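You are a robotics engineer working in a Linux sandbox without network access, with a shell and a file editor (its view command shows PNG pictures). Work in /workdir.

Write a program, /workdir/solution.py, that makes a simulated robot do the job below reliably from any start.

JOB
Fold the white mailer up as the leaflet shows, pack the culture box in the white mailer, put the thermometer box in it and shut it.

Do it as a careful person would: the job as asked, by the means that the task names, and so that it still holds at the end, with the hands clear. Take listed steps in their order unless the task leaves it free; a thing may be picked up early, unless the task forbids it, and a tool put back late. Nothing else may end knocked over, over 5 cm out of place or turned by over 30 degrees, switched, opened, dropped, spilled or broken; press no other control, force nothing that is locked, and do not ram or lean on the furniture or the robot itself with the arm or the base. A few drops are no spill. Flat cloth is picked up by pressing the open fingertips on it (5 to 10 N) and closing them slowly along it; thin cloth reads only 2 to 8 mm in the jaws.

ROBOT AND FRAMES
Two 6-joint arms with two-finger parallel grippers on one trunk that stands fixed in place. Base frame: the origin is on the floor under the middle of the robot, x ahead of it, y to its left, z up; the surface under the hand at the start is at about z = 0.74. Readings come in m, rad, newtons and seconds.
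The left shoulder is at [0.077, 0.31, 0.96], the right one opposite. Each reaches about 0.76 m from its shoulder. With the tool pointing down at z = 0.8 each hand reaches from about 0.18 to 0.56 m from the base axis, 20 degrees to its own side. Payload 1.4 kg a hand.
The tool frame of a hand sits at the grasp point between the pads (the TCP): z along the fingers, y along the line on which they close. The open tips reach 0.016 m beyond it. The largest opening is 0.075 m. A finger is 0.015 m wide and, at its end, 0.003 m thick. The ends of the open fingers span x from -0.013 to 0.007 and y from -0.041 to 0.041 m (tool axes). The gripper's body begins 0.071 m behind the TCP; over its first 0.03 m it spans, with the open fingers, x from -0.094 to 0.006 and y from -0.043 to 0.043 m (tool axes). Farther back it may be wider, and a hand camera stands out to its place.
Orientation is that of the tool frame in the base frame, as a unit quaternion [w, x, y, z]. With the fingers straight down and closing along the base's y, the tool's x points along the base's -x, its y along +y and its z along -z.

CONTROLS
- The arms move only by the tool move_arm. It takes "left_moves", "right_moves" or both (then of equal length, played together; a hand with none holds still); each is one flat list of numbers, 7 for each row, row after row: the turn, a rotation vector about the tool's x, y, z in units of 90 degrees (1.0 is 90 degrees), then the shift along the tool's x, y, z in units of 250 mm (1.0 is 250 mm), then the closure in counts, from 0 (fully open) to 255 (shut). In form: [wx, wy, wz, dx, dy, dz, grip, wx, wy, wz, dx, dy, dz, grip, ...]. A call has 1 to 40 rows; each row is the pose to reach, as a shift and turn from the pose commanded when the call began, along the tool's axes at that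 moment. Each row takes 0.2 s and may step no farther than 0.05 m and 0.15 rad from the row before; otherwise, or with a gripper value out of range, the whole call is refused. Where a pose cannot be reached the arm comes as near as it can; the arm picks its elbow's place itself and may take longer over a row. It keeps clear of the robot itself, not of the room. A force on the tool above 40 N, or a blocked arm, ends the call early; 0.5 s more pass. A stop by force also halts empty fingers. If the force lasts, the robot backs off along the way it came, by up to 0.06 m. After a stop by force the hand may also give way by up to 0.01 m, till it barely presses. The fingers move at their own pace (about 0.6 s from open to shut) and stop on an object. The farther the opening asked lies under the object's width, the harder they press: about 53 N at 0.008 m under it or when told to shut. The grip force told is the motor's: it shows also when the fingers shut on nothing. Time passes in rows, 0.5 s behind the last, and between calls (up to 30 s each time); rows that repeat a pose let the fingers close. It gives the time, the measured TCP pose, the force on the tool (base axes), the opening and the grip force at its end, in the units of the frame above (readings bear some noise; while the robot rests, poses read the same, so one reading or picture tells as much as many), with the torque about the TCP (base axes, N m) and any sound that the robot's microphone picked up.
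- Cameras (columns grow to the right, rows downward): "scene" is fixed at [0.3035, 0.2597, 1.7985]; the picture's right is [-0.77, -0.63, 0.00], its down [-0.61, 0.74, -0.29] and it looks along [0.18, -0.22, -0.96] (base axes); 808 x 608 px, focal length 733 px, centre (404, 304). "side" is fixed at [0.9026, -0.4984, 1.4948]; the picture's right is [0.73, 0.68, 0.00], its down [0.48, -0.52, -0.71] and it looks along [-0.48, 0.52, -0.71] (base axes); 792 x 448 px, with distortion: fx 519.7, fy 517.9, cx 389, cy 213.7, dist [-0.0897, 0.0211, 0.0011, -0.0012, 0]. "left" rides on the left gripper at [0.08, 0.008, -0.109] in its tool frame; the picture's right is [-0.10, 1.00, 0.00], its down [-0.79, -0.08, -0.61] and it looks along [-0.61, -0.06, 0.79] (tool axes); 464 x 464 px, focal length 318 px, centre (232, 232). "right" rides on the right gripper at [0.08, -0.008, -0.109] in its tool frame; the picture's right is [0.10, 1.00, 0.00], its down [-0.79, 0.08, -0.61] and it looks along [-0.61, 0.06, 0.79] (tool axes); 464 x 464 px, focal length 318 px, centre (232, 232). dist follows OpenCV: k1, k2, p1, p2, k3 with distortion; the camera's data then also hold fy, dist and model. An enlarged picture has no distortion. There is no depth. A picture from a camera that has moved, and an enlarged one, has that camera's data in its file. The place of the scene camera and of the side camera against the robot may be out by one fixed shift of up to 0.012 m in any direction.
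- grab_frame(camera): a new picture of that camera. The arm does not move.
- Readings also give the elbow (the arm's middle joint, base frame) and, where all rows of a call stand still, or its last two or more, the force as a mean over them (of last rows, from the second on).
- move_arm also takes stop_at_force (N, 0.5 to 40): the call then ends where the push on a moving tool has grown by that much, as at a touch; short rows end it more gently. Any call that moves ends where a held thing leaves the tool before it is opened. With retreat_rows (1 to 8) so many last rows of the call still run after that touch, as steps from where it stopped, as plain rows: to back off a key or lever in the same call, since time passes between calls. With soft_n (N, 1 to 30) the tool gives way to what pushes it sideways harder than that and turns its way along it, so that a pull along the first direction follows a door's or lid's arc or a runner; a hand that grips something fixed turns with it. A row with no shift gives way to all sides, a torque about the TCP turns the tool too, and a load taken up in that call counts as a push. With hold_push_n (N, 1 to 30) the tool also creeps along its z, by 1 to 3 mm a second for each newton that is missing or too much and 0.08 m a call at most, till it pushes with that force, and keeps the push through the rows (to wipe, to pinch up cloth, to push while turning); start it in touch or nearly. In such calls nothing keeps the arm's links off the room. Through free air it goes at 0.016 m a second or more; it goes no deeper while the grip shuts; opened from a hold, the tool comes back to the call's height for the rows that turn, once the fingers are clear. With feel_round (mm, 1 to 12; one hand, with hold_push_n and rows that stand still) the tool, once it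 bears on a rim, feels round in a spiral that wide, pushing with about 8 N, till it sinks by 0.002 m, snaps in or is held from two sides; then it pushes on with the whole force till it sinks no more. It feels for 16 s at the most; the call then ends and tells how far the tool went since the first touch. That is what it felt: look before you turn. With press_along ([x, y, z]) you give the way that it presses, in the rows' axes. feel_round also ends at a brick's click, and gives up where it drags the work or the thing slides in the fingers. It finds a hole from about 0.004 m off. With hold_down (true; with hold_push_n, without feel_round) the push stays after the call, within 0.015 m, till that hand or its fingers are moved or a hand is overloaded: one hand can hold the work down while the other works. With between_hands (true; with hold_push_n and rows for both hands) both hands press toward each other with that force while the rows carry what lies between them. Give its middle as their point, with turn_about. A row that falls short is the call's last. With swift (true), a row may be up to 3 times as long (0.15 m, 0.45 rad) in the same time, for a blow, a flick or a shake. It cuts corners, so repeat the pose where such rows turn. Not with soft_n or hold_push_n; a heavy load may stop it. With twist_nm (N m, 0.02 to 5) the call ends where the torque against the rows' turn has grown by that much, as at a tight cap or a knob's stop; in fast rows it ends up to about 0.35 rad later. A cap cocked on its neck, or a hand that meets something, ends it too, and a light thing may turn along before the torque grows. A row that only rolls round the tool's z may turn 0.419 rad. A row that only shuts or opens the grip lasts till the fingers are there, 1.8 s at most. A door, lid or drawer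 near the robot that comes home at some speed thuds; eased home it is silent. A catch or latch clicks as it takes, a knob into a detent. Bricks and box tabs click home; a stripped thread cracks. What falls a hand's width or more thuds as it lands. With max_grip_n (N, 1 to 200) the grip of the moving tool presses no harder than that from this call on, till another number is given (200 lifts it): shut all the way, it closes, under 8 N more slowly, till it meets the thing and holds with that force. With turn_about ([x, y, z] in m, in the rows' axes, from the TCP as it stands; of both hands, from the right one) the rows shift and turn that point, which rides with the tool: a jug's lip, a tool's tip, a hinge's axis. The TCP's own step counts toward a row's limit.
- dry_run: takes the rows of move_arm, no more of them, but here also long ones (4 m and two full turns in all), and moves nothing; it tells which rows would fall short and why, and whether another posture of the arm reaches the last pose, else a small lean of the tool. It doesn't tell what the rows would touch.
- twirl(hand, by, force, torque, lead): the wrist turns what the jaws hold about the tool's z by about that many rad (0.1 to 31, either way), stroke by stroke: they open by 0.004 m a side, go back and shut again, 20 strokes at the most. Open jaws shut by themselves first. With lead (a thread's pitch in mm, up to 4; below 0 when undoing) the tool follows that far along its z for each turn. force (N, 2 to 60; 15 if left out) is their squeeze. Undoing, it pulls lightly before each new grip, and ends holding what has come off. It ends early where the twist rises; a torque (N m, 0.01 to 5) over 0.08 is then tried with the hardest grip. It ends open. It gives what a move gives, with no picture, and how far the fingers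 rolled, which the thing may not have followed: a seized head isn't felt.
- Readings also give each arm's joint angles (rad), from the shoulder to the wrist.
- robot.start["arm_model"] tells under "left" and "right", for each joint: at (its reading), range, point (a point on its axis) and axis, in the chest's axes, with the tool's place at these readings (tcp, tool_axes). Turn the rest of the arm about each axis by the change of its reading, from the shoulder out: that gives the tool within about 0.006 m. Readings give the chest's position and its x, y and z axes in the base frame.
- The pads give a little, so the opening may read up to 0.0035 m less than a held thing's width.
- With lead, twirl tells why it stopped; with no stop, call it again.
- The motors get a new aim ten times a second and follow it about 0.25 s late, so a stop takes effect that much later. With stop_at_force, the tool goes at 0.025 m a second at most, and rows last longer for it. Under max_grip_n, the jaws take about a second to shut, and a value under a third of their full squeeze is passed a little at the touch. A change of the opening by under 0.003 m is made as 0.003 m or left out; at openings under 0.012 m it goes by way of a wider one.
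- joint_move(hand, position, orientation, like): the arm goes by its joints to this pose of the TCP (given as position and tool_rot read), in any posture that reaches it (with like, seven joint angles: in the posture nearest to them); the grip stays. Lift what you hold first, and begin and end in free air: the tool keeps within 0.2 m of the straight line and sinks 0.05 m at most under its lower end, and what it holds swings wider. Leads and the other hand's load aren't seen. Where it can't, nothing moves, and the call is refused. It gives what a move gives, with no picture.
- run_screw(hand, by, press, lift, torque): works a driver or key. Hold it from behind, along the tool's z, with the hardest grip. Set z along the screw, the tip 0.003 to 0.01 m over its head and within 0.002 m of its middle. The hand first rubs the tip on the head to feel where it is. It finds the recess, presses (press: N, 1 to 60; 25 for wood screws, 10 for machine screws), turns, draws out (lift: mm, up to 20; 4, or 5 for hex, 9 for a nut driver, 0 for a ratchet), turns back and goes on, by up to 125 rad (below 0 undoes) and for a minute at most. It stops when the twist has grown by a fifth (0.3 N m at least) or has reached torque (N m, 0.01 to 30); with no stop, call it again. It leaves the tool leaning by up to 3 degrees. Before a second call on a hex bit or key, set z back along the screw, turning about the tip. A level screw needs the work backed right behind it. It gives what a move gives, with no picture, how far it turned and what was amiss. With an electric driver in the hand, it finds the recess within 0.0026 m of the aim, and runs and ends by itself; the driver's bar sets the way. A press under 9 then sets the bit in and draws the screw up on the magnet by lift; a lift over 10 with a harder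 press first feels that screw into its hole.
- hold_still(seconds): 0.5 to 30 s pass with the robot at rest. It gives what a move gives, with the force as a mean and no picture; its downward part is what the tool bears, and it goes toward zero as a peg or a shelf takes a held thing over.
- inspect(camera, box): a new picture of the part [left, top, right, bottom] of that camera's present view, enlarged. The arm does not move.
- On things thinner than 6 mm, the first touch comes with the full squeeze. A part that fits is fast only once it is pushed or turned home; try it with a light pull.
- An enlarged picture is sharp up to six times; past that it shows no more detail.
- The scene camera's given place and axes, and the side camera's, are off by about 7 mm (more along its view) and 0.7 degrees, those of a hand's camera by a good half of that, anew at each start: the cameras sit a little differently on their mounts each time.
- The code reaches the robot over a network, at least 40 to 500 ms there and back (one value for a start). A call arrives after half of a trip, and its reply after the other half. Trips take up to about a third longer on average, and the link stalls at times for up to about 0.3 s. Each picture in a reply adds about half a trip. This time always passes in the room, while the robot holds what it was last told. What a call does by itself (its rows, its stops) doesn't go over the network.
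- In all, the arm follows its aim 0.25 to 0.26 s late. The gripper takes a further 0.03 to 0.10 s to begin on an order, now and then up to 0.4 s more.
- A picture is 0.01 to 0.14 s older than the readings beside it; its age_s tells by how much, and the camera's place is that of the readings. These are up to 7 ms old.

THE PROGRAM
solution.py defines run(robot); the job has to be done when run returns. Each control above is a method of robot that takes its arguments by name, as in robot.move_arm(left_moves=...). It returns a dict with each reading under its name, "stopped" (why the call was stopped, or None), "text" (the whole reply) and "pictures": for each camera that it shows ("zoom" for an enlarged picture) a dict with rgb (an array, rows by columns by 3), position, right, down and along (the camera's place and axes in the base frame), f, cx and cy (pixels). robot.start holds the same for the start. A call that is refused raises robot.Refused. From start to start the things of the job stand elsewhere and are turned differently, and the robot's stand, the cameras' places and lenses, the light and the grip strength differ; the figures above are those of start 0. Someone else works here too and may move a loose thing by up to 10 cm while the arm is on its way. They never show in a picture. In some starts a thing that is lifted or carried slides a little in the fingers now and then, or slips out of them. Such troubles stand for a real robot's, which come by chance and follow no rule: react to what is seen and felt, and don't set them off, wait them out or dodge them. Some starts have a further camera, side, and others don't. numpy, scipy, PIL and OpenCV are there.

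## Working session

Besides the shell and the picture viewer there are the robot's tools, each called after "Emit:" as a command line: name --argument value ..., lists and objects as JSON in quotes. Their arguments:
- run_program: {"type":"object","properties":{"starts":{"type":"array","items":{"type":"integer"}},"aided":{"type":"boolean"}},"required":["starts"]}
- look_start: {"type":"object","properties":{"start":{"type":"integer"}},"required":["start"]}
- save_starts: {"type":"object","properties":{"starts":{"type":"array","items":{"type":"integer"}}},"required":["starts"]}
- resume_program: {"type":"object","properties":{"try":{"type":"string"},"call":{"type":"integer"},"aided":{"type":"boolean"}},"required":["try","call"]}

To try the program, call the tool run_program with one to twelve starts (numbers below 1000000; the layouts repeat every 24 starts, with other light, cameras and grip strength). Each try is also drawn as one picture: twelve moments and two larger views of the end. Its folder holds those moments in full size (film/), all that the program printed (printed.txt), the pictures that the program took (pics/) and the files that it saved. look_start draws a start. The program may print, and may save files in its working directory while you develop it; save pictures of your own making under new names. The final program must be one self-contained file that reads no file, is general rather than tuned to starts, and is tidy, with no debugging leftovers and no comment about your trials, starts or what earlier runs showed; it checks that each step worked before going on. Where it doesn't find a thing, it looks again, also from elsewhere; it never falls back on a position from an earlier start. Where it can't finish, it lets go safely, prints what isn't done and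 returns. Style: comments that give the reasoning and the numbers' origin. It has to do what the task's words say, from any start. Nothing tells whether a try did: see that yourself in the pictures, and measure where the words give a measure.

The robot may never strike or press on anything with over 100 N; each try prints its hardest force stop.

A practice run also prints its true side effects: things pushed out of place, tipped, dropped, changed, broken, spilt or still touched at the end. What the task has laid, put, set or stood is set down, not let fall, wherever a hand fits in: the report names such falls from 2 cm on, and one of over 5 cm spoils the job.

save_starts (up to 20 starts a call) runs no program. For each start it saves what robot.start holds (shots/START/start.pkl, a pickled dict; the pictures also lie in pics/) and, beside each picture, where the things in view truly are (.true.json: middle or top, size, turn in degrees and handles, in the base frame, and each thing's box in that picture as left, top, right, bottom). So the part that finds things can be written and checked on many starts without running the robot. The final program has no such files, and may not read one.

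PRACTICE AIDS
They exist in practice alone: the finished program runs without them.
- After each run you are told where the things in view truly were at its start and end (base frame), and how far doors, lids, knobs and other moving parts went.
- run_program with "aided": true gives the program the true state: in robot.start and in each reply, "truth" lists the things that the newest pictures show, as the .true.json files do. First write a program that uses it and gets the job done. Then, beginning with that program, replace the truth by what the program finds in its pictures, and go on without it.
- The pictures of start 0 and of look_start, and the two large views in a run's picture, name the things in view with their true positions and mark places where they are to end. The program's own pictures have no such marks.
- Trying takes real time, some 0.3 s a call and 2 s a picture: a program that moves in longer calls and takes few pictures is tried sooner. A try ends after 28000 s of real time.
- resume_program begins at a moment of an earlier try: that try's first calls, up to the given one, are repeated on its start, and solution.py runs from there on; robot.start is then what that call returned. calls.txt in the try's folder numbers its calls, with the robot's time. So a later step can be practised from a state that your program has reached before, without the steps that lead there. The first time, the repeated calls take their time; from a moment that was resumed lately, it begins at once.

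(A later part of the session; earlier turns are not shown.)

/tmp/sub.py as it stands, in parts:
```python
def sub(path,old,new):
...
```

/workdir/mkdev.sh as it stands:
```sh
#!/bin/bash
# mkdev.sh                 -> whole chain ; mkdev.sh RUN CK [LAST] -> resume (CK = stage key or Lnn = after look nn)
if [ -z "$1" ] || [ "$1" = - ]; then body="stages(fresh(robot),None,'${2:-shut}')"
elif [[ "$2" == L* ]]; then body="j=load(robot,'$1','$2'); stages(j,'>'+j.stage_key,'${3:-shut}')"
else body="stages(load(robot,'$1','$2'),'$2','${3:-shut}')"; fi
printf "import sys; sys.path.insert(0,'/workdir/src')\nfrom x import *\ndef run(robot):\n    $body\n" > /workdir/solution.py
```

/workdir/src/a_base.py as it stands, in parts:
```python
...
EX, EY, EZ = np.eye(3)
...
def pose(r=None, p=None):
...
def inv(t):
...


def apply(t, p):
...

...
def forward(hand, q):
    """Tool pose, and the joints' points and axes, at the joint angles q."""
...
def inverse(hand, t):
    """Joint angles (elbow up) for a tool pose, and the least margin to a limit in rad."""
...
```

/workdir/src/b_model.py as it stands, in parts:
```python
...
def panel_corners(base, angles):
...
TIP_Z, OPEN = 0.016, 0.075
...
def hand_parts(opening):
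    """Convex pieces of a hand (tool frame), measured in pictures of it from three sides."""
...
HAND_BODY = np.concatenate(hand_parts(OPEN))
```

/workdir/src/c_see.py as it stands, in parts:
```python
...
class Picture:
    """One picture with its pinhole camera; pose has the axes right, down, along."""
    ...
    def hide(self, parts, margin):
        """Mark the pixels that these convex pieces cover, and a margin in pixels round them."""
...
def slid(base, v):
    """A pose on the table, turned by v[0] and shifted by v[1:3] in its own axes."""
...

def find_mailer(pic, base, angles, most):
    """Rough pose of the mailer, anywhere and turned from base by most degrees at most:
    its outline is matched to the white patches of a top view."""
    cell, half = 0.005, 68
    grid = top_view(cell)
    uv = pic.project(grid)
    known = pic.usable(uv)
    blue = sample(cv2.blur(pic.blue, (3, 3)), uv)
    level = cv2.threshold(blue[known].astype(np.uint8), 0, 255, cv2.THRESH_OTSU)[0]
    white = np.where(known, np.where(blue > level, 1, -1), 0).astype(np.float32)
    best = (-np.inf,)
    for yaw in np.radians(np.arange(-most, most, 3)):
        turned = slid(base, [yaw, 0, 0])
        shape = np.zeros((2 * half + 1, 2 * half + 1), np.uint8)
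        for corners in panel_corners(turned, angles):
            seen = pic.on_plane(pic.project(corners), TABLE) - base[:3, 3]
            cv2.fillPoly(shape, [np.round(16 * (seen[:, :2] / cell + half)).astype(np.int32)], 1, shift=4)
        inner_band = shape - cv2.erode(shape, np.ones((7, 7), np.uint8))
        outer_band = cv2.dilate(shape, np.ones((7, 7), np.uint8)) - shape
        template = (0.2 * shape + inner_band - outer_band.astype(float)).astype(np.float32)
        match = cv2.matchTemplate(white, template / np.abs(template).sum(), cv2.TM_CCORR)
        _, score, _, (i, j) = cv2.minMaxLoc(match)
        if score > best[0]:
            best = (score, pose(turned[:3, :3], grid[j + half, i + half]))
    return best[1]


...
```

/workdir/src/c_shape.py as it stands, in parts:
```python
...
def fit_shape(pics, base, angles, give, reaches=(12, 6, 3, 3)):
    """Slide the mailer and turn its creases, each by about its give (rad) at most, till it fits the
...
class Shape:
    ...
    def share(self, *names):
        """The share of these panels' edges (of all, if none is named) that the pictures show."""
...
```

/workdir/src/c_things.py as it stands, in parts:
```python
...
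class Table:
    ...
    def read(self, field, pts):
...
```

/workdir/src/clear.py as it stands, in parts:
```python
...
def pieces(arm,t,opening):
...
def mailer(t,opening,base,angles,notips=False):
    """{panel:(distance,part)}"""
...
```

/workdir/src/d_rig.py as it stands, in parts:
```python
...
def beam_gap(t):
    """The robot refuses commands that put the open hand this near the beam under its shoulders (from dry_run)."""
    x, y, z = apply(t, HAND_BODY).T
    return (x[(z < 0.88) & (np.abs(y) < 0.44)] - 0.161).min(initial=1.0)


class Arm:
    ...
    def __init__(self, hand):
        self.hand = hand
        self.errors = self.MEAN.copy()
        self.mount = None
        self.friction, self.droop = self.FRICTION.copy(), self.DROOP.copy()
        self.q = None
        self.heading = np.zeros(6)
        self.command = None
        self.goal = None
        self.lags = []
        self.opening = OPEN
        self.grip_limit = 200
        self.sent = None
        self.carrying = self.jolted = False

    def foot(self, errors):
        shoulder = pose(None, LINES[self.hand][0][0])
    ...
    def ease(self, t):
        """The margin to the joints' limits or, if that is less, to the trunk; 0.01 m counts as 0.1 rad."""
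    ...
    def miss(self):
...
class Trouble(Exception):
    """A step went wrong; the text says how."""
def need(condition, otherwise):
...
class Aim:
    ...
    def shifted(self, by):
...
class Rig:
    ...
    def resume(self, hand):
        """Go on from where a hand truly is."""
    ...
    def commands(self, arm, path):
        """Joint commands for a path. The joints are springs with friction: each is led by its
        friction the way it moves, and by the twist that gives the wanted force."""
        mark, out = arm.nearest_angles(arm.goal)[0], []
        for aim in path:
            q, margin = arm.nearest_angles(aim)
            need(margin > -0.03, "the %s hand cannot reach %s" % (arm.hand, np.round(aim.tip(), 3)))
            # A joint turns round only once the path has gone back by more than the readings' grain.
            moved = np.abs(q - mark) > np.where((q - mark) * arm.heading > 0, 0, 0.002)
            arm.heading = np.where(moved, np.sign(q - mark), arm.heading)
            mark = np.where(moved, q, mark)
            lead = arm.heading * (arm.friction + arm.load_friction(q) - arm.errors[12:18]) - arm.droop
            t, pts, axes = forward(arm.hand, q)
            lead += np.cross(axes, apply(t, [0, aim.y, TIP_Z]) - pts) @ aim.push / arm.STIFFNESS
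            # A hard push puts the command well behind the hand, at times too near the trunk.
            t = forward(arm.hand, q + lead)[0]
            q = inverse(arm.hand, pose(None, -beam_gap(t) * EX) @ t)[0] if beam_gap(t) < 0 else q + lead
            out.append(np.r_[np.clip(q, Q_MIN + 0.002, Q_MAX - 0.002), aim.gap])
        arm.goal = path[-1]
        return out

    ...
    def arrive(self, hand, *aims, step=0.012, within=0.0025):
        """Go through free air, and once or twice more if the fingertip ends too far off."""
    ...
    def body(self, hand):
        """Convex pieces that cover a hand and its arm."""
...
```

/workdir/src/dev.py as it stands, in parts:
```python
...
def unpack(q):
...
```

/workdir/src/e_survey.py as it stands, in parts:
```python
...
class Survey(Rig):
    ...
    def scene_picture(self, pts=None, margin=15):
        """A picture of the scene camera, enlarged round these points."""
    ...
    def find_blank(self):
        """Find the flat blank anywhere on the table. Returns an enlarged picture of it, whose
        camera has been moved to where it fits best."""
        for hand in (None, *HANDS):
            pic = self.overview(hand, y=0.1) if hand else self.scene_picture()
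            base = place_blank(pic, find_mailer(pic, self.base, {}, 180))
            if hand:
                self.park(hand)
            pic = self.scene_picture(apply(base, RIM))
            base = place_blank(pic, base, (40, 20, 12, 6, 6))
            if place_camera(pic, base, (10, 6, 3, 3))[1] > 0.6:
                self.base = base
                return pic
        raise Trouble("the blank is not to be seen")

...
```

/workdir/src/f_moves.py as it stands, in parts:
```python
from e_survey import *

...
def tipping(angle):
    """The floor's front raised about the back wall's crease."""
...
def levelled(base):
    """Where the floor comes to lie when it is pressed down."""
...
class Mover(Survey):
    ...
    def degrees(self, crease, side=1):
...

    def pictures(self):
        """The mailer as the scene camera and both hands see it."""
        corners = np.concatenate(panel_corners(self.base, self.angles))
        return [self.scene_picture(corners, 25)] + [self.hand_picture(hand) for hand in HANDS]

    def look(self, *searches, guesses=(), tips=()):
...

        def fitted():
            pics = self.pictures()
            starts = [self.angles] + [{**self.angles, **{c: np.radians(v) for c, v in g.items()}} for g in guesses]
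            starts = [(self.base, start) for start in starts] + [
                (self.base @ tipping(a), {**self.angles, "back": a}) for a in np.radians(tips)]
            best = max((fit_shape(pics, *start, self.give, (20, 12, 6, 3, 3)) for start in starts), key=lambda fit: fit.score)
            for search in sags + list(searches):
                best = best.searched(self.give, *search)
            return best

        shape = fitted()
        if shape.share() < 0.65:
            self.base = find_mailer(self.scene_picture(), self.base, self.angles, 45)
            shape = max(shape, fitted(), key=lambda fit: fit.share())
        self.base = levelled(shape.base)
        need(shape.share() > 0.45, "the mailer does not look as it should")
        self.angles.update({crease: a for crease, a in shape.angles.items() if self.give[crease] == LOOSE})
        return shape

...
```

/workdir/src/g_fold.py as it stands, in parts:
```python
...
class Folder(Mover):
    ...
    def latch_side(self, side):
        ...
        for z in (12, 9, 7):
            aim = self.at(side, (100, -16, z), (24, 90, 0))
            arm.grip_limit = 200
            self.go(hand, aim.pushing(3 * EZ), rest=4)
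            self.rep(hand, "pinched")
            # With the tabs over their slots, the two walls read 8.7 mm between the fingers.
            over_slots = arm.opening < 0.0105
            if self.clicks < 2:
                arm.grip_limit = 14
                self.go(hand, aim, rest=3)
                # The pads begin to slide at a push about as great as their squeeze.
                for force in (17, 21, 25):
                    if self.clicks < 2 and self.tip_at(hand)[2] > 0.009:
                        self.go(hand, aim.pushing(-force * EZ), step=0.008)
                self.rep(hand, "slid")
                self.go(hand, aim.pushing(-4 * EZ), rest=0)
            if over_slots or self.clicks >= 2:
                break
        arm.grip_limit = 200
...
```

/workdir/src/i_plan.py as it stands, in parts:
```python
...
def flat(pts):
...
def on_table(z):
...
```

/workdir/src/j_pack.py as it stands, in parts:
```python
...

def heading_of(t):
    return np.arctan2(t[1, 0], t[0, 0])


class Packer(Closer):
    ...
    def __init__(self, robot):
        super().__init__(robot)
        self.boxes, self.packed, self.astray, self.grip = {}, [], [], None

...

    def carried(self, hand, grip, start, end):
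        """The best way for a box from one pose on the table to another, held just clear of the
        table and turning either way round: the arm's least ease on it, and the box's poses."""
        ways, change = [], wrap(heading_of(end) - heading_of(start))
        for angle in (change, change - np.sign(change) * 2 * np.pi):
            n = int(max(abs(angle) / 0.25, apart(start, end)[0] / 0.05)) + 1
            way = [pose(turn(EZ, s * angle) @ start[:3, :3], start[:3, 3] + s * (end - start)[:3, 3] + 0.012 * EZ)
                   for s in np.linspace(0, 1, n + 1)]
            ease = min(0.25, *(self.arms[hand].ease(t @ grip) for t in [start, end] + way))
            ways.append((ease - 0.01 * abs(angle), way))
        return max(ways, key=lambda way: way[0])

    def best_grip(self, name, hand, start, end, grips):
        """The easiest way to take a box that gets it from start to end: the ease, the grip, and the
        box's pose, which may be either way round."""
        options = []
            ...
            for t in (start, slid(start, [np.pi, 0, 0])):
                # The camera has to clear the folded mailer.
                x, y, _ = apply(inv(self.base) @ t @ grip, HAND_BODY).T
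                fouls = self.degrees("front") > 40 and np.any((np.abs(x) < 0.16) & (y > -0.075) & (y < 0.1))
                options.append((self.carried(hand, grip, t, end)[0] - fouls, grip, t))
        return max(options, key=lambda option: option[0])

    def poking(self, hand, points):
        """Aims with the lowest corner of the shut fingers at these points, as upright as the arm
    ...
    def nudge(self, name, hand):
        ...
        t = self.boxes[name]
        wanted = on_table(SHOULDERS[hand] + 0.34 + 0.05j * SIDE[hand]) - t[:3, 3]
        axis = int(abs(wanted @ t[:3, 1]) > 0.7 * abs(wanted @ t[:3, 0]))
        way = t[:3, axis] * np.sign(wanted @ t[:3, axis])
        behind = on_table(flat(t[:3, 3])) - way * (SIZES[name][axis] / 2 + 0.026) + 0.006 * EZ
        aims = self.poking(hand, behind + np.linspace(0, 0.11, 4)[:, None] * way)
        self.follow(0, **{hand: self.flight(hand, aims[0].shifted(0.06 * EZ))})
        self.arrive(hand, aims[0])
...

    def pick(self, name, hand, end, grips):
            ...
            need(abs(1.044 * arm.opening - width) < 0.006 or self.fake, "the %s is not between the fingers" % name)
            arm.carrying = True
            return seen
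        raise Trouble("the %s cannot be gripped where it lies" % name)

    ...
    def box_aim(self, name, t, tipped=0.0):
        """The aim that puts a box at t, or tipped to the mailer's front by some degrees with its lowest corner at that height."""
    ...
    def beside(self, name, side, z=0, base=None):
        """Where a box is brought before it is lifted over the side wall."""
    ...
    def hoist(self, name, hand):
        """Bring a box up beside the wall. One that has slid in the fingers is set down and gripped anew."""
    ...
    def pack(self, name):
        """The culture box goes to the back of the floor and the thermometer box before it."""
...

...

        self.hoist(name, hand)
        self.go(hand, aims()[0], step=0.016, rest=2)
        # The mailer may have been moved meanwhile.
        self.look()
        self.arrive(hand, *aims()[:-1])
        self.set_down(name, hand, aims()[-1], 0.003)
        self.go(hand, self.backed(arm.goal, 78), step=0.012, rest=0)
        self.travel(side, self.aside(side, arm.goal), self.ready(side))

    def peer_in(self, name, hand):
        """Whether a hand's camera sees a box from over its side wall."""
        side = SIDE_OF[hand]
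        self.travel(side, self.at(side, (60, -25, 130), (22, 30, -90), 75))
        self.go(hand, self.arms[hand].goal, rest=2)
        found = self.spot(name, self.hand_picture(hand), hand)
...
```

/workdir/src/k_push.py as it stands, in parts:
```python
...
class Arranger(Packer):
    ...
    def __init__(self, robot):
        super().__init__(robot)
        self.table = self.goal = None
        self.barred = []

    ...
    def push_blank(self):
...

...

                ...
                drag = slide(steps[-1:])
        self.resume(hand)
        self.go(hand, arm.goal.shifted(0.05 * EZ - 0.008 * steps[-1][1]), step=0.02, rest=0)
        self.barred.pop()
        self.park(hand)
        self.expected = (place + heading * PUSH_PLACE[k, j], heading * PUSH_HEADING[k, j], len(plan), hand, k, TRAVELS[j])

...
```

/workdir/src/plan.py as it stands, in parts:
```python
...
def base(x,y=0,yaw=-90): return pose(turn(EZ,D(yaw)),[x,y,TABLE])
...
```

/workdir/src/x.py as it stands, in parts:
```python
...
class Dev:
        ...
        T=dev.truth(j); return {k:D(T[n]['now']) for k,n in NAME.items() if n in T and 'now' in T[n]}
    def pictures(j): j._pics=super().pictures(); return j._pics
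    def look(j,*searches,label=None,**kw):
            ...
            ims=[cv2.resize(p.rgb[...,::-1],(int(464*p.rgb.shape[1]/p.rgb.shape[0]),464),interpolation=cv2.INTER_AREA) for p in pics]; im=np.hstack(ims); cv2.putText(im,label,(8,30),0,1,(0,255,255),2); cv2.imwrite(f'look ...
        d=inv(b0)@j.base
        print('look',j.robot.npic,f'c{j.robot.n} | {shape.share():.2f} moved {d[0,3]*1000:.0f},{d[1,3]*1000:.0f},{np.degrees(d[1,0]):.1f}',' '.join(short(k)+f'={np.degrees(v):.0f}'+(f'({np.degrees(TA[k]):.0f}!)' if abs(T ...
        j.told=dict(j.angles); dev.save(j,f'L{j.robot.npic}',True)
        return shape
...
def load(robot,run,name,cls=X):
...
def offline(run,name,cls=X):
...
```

```bash
cd /workdir && cat /tmp/sub.py && cat > /tmp/e1.py <<'E'
import sys; sys.path.insert(0,'/tmp')
from sub import sub
sub('d_rig','''            t = forward(arm.hand, q + lead)[0]
            q = inverse(arm.hand, pose(None, -beam_gap(t) * EX) @ t)[0] if beam_gap(t) < 0 else q + lead
''','''            t = forward(arm.hand, q + lead)[0]
            lack = 0.009 - beam_gap(t)
            q = inverse(arm.hand, pose(None, lack * EX) @ t)[0] if lack > 0 else q + lead
''')
sub('d_rig','''"""The robot refuses commands that put the open hand this near the beam under its shoulders (from dry_run)."""''',
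 '''"""How far the hand is from where the robot refuses it, at the beam under its shoulders (by dry_run, to 4 mm)."""''')
sub('g_fold','''                arm.grip_limit = 14
                self.go(hand, aim, rest=3)
''','''                # The gripper leaves small changes out, so the limit is lowered till it does ease.
                for arm.grip_limit in (14, 10, 6):
                    self.go(hand, aim, rest=3)
                    if self.reply[hand + "_grip_force"] < 27:
                        break
''')
sub('c_see','''def find_mailer(pic, base, angles, most):
    """Rough pose of the mailer, anywhere and turned from base by most degrees at most:
    its outline is matched to the white patches of a top view."""''','''def find_mailer(pic, base, angles, most, reach):
    """Rough pose of the mailer, within reach (m) of base and turned from it by most degrees at most:
    its outline is matched to the white patches of a top view."""''')
sub('c_see','''    best = (-np.inf,)
    for yaw in np.radians(np.arange(-most''','''    near = (np.linalg.norm(grid[half:-half, half:-half] - base[:3, 3], axis=2) < reach).astype(np.uint8)
    best = (-np.inf,)
    for yaw in np.radians(np.arange(-most''')
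sub('c_see','cv2.minMaxLoc(match)','cv2.minMaxLoc(match, near)')
sub('e_survey','find_mailer(pic, self.base, {}, 180)','find_mailer(pic, self.base, {}, 180, 1.0)')
sub('f_moves','''        def fitted():
            pics = self.pictures()
            starts = [self.angles] + [{**self.angles, **{c: np.radians(v) for c, v in g.items()}} for g in guesses]
            starts = [(self.base, start) for start in starts] + [
                (self.base @ tipping(a), {**self.angles, "back": a}) for a in np.radians(tips)]
''','''        def fitted(base):
            pics = self.pictures(base)
            starts = [self.angles] + [{**self.angles, **{c: np.radians(v) for c, v in g.items()}} for g in guesses]
            starts = [(base, start) for start in starts] + [(base @ tipping(a), {**self.angles, "back": a}) for a in np.radians(tips)]
''')
sub('f_moves','''        shape = fitted()
        if shape.share() < 0.65:
            self.base = find_mailer(self.scene_picture(), self.base, self.angles, 45)
            shape = max(shape, fitted(), key=lambda fit: fit.share())
        self.base = levelled(shape.base)
        need(shape.share() > 0.45, "the mailer does not look as it should")
''','''        # A true fit finds over 70 % of the edges; a false one comes to about 50 % on the wood's grain.
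        shape = fitted(self.base)
        if shape.share() < 0.68:
            moved = find_mailer(self.scene_picture(), self.base, self.angles, 45, 0.16)
            shape = max(shape, fitted(moved), key=lambda fit: fit.share())
        need(shape.share() > 0.57, "the mailer does not look as it should")
        self.base = levelled(shape.base)
''')
sub('f_moves','''    def pictures(self):
        """The mailer as the scene camera and both hands see it."""
        corners = np.concatenate(panel_corners(self.base, self.angles))''','''    def pictures(self, base):
        """The mailer as the scene camera and both hands see it."""
        corners = np.concatenate(panel_corners(base, self.angles))''')
sub('x','def pictures(j): j._pics=super().pictures(); return j._pics','def pictures(j,base): j._pics=super().pictures(base); return j._pics')
sub('x','''        j.told=dict(j.angles); dev.save''','''        pickle.dump((dev.pack(j.scene_picture()),j.base,dict(j.angles)),open(f'full_{j.robot.npic:03d}.pkl','wb'))
        j.told=dict(j.angles); dev.save''')
# packing
sub('j_pack','''def heading_of(t):''','''# Points all over the open hand, on the lines between the corners of its pieces.
HAND_POINTS = np.concatenate([np.linspace(part[i], part[k], 12) for part in hand_parts(OPEN) for i in range(8) for k in range(i)])


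def heading_of(t):''')
sub('j_pack','''    def carried(self, hand, grip, start, end):''','''    def fouls(self, t):
        """Whether the open hand at t would come within 5 mm of a panel that stands up."""
        pts = apply(inv(self.base) @ t, HAND_POINTS)
        return any(np.all((pts > corners.min(0) - 0.005) & (pts < corners.max(0) + 0.005), 1).any()
                   for corners in panel_corners(np.eye(4), self.angles) if corners[:, 2].max() > 0.02)

    def carried(self, hand, grip, start, end):''')
sub('j_pack','''                # The camera has to clear the folded mailer.
                x, y, _ = apply(inv(self.base) @ t @ grip, HAND_BODY).T
                fouls = self.degrees("front") > 40 and np.any((np.abs(x) < 0.16) & (y > -0.075) & (y < 0.1))
''','''                fouls = self.fouls(t @ grip) or self.fouls(pose(None, 0.06 * EZ) @ t @ grip)
''')
sub('j_pack','''        axis = int(abs(wanted @ t[:3, 1]) > 0.7 * abs(wanted @ t[:3, 0]))
        way = t[:3, axis] * np.sign(wanted @ t[:3, axis])
        behind = on_table(flat(t[:3, 3])) - way * (SIZES[name][axis] / 2 + 0.026) + 0.006 * EZ
        aims = self.poking(hand, behind + np.linspace(0, 0.11, 4)[:, None] * way)
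''','''        # Pushed on a long side, a box keeps its course better.
        ways = [(axis, sign * t[:3, axis]) for axis in (0, 1) for sign in (1, -1)]
        for axis, way in sorted(ways, key=lambda w: -(0.7, 1)[w[0]] * wanted @ w[1]):
            behind = on_table(flat(t[:3, 3])) - way * (SIZES[name][axis] / 2 + 0.026) + 0.006 * EZ
            aims = self.poking(hand, behind + np.linspace(0, 0.11, 4)[:, None] * way)
            if self.table.read(self.table.inset, t[:3, 3] + 0.09 * way) > 0.03 and not any(
                    self.fouls(aim.t) for aim in aims + [aims[0].shifted(0.06 * EZ)]):
                break
        else:
            raise Trouble("the %s can neither be gripped nor pushed" % name)
''')
sub('j_pack','''        self.hoist(name, hand)
        self.go(hand, aims()[0], step=0.016, rest=2)
        # The mailer may have been moved meanwhile.
        self.look()
        self.arrive(hand, *aims()[:-1])
        self.set_down''','''        self.hoist(name, hand)
        arm.way_back = [arm.goal, self.box_aim(name, self.beside(name, side, 14))]
        # The mailer may be moved at any time, so the box goes down only right after a look from over it.
        for _ in range(4):
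            self.look()
            if np.linalg.norm(arm.goal.tip() - aims()[0].tip()) < 0.012:
                break
            need(min(arm.ease(aim.t) for aim in aims()) > 0, "the mailer has got out of reach")
            self.go(hand, aims()[0], step=0.016, rest=2)
        arm.way_back.insert(0, aims()[0])
        self.go(hand, *aims()[:-1], rest=2)
        need(np.linalg.norm(arm.miss()) < 0.012, "the %s is held up on its way in" % name)
        self.arrive(hand, aims()[-2])
        self.set_down''')
sub('j_pack','''            arm.carrying = True
''','''            arm.carrying, arm.way_back = True, []
''')
sub('d_rig','''        self.carrying = self.jolted = False
''','''        self.carrying = self.jolted = False
        self.way_back = []
''')
sub('l_job','''        self.resume(hand)
        while arm.carrying''','''        self.resume(hand)
        if arm.carrying and arm.way_back:
            self.go(hand, *arm.way_back, rest=2)
        while arm.carrying''')
sub('j_pack','''self.boxes, self.packed, self.astray, self.grip = {}, [], [], None''','''self.boxes, self.packed, self.astray = {}, [], []
        self.table = self.grip = None''')
sub('k_push','''        self.table = self.goal = None
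        self.barred = []''','''        self.goal, self.barred = None, []''')
E
python /tmp/e1.py; grep -n "def panel_corners" -A6 src/b_model.py; cat src/i_plan.py
```

```text
def sub(path,old,new):
    path='/workdir/src/'+path+'.py'; s=open(path).read(); assert s.count(old)==1,(path,old,s.count(old)); open(path,'w').write(s.replace(old,new))
68:def panel_corners(base, angles):
69-    return [apply(t, np.pad(PANELS[name][3], ((0, 0), (0, 1)))) for name, t in panel_poses(base, angles).items()]
70-
71-
72-def inside(outline, pts):
73-    """Which of the points (..., 2) lie inside a polygon."""
74-    x, y = pts[..., 0], pts[..., 1]
from h_lid import *

# ------------------------------------------------ pushing the blank into place
# The flat blank cannot be gripped, and a finger pressed on it slips; so it is pushed by its edges.
# It slides slowly, so a push f at r from its centroid moves it along f and turns it by r x f / RHO^2.
# Poses on the table are complex numbers here: a place and a heading of length 1.
CENTROID, RHO = 0.07j, 0.17
TRAVELS = np.array([3, 6, 10, 15, 22, 32, 45, 62, 82, 105, 130, 160, 195]) / 1000
# A fingertip is about 5 mm in radius, and is set down this far off the edge.
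TIP_RADIUS, RUN_UP = 0.005, 0.012
SHOULDERS = {hand: 0.06 + 0.3j * SIDE[hand] for hand in HANDS}


def flat(pts):
    return pts[..., 0] + 1j * pts[..., 1]


def on_table(z):
    return np.stack([np.real(z), np.imag(z), np.full(np.shape(z), TABLE)], -1)


def make_pushes():
    """All pushes, in the frame of the blank before them: where the fingertip is set down and, for
    each of TRAVELS, the blank's place and heading, and the tip's place and way."""
    # Straight pieces of the outline with room for a finger: (x, y in mm, outward normal in degrees).
    edges = [(28, -124.7, -90), (75, -124.7, -90), (118, -121.5, -87), (157.9, -92, 0), (190, -58, -87), (220, -56.6, -87),
             (238, -32.4, 0), (234.9, 0, 0), (238, 32.4, 0), (220, 56.6, 87), (190, 58, 87), (157.9, 92, 0),
             (139, 166.5, -32), (146.5, 199, 0), (125, 226.8, 70), (87.6, 266, 0), (45, 302, 90)]
    edges += [(-x, y, 180 - a) for x, y, a in edges]
    # Friction on the edge holds up to 26 degrees off its normal; half of that is left for errors.
    x, y, a, slant = np.array([(*edge, slant) for edge in edges for slant in (-13, 0, 13)]).T[..., None]
    normal = np.exp(1j * np.radians(a))
    touch, force = (x + 1j * y) / 1000, -normal * np.exp(1j * np.radians(slant))
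    spin = (np.conj(touch - CENTROID) * force).imag / RHO ** 2 + 1e-6
    way = force + 1j * spin * (touch - CENTROID)
    heading = np.exp(1j * spin * TRAVELS / np.abs(way))
    place = (CENTROID + 1j * force / spin) * (1 - heading)
    tip = touch + TIP_RADIUS * normal
    return tip + RUN_UP * normal, place, heading, place + heading * tip, heading * way / np.abs(way)


PUSH_START, PUSH_PLACE, PUSH_HEADING, PUSH_TIP, PUSH_WAY = make_pushes()
SPARSE_RIM = flat(blank_outline(0.045)[0])
SPARSE_RIM = SPARSE_RIM[(np.abs(SPARSE_RIM.real) > 0.135) | (np.abs(SPARSE_RIM.imag - 0.06) > 0.16)]


def in_place(place, heading, goal, slack=1.0):
    """Whether the mailer lies where the folds have room: within 11 mm along x, 22 mm across and 5 degrees."""
    off = place - goal
    return np.max(np.abs([off.real / 0.011, off.imag / 0.022, np.angle(1j * heading) / 0.087]), 0) < slack


def plan_pushes(table, room, barred, place, heading, goal, width=120):
    """Beam search for the fewest pushes that bring the blank to goal with its lid straight ahead.
    room is the map of distances to obstacles, and barred are places where a push has gone wrong.
    Each push is (hand, number, travel's number, place, heading)."""
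    def clearance(places, headings):
        rim = places[..., None] + headings[..., None] * SPARSE_RIM
        # The robot's stand begins behind x = 0.08.
        return np.minimum(table.read(room, on_table(rim)), rim.real - 0.08).min(-1)

    wanted = min(0.025, *clearance(np.array([place, goal]), np.array([heading, -1j]))) - 0.003
    places, headings, plans, nearest = np.array([place]), np.array([heading]), [[]], (np.inf, [])
    for _ in range(7):
        p, h = places[:, None, None], headings[:, None, None]
        tips, ways = p + h * np.concatenate([PUSH_START, PUSH_TIP], 1), h * np.concatenate([PUSH_WAY[:, :1], PUSH_WAY], 1)
        pts = on_table(tips)
        free = (table.read(table.inset, pts) > 0.015) & (table.read(room, pts) > 0.04) & (tips.real > 0.225)
        for spot in barred:
            free &= np.abs(tips - spot) > 0.02
        radii = []
        for shoulder in SHOULDERS.values():
            # Far out the fingers have to slant outwards; pushed that way, their tip would dig in.
            r = np.abs(tips - shoulder)
            outwards = (ways * np.conj(tips - shoulder)).real / r
            radii.append(np.maximum.accumulate(np.where((r > 0.19) & (r < np.where(outwards > 0.3, 0.47, 0.57)), r, np.inf), 2))
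        free = np.logical_and.accumulate(free & np.isfinite(np.min(radii, 0)), 2)[..., 1:]
        after, turned = p + h * PUSH_PLACE, h * PUSH_HEADING
        free[free] = (clearance(after[free], turned[free]) > wanted) & (
            table.read(table.inset, on_table(after[free] + turned[free] * CENTROID)) > 0.07)
        found = np.argwhere(np.logical_and.accumulate(free, 2))
        if not len(found):
            break
        after, turned = after[tuple(found.T)], turned[tuple(found.T)]
        off, angle = after - goal + CENTROID * (turned + 1j), np.angle(1j * turned)
        distance = np.hypot(np.abs(off), 1.3 * RHO * angle)
        # Of poses that are much alike only the best goes on, so that detours get their turn.
        grain = 2.0 ** np.round(np.log2(0.004 + distance / 8))
        cells = np.round(np.c_[off.real, off.imag, RHO * angle] / grain[:, None]) @ [1, 1e3, 1e6] + grain
        order = np.argsort(distance)
        order = order[np.sort(np.unique(cells[order], return_index=True)[1])[:width]]
        plans = [plans[i] + [(HANDS[int(radii[1][i, k, j + 1] < radii[0][i, k, j + 1])], k, j, places[i], headings[i])]
                 for i, k, j in found[order]]
        places, headings = after[order], turned[order]
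        done = np.flatnonzero(in_place(places, headings, goal, 0.45))
        if len(done):
            return plans[done[0]]
        nearest = min(nearest, (distance.min() + 0.003 * len(plans[0]), plans[0]), key=lambda c: c[0])
    return nearest[1]
```

```bash
cd /workdir && python - <<'E'
import sys; sys.path.insert(0,'/tmp')
from sub import sub
sub('g_fold','''                for arm.grip_limit in (14, 10, 6):
''','''                for limit in (14, 10, 6):
                    arm.grip_limit = limit
''')
E
cat > /tmp/n4.py <<'E'
import sys; sys.path.insert(0,'/workdir/src')
from x import *
import json,time
j=offline('100_start251','L22')
for name,side in ((CULTURE,-1),(THERMOMETER,1)):
  for d in ((0,0,0),(0,0,.006),(0,0,-.006),(.15,0,0),(-.15,0,0),(0,-.02,0)):
    b=j.beside(name,side); t0=time.time(); e,g,t=j.best_grip(name,HAND_AT[side],slid(b,d),b,PACKING_GRIPS[name]); print(name,d,round(e,2),round(time.time()-t0,3))
for ck,n in (('L32','602_scene'),('L33','619_scene')):
    k=offline('100_start251',ck); d=json.load(open(f'runs/100_start251/pics/{n}.json')); d['rgb']=cv2.imread(f'runs/100_start251/pics/{n}.png')[...,::-1]
    pic=Picture(d); pic.pose=k.scene.pose
    for h in HANDS: pic.hide(k.body(h),int(.006*pic.f))
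    b=find_mailer(pic,j.base,j.angles,45,.16); print(b[:2,3]*1000,np.degrees(heading_of(b)))
    P=[dev.unpack(p) for p in pickle.load(open(f'runs/100_start251/look_0{ck[1:]}.pkl','rb'))[1]]
    s=fit_shape([pic]+P[1:],b,j.angles,j.give,(20,12,6,3,3)); print(s.base[:2,3]*1000,np.degrees(heading_of(s.base)),s.share())
E
python /tmp/n4.py
```

```text
culture box (0, 0, 0) 0.25 0.023
culture box (0, 0, 0.006) 0.25 0.022
culture box (0, 0, -0.006) 0.25 0.022
culture box (0.15, 0, 0) 0.25 0.029
culture box (-0.15, 0, 0) 0.25 0.028
culture box (0, -0.02, 0) 0.25 0.022
thermometer box (0, 0, 0) 0.25 0.022
thermometer box (0, 0, 0.006) 0.25 0.022
thermometer box (0, 0, -0.006) 0.25 0.021
thermometer box (0.15, 0, 0) 0.25 0.028
thermometer box (-0.15, 0, 0) 0.25 0.028
thermometer box (0, -0.02, 0) 0.25 0.021
[410. -35.] -107.42578811336706
[390.3 -60.9] -102.01250238479034 0.6880769967492205
[ 450. -125.] -110.42578811336706
[ 444.8 -117. ] -111.33291540386874 0.8597611792293596
```

```bash
cd /workdir && python - <<'E'
import sys; sys.path.insert(0,'/tmp')
from sub import sub
sub('f_moves','''            moved = find_mailer(self.scene_picture(), self.base, self.angles, 45, 0.16)
            shape = max(shape, fitted(moved), key=lambda fit: fit.share())
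''','''            pics = [self.scene_picture()] + shape.pics[1:]
            rough = find_mailer(pics[0], self.base, self.angles, 45, 0.16)
            moved = fit_shape(pics, rough, self.angles, self.give, (20, 20, 12, 6, 3)).base
            shape = max(shape, fitted(moved), key=lambda fit: fit.share())
''')
L='''        pickle.dump((dev.pack(j.scene_picture()),j.base,dict(j.angles)),open(f'full_{j.robot.npic:03d}.pkl','wb'))
'''
sub('x',L,'')
sub('x','''        d=inv(b0)@j.base
''',L+'''        d=inv(b0)@j.base
''')
E
./mkdev.sh
```

```text
(no output)
```

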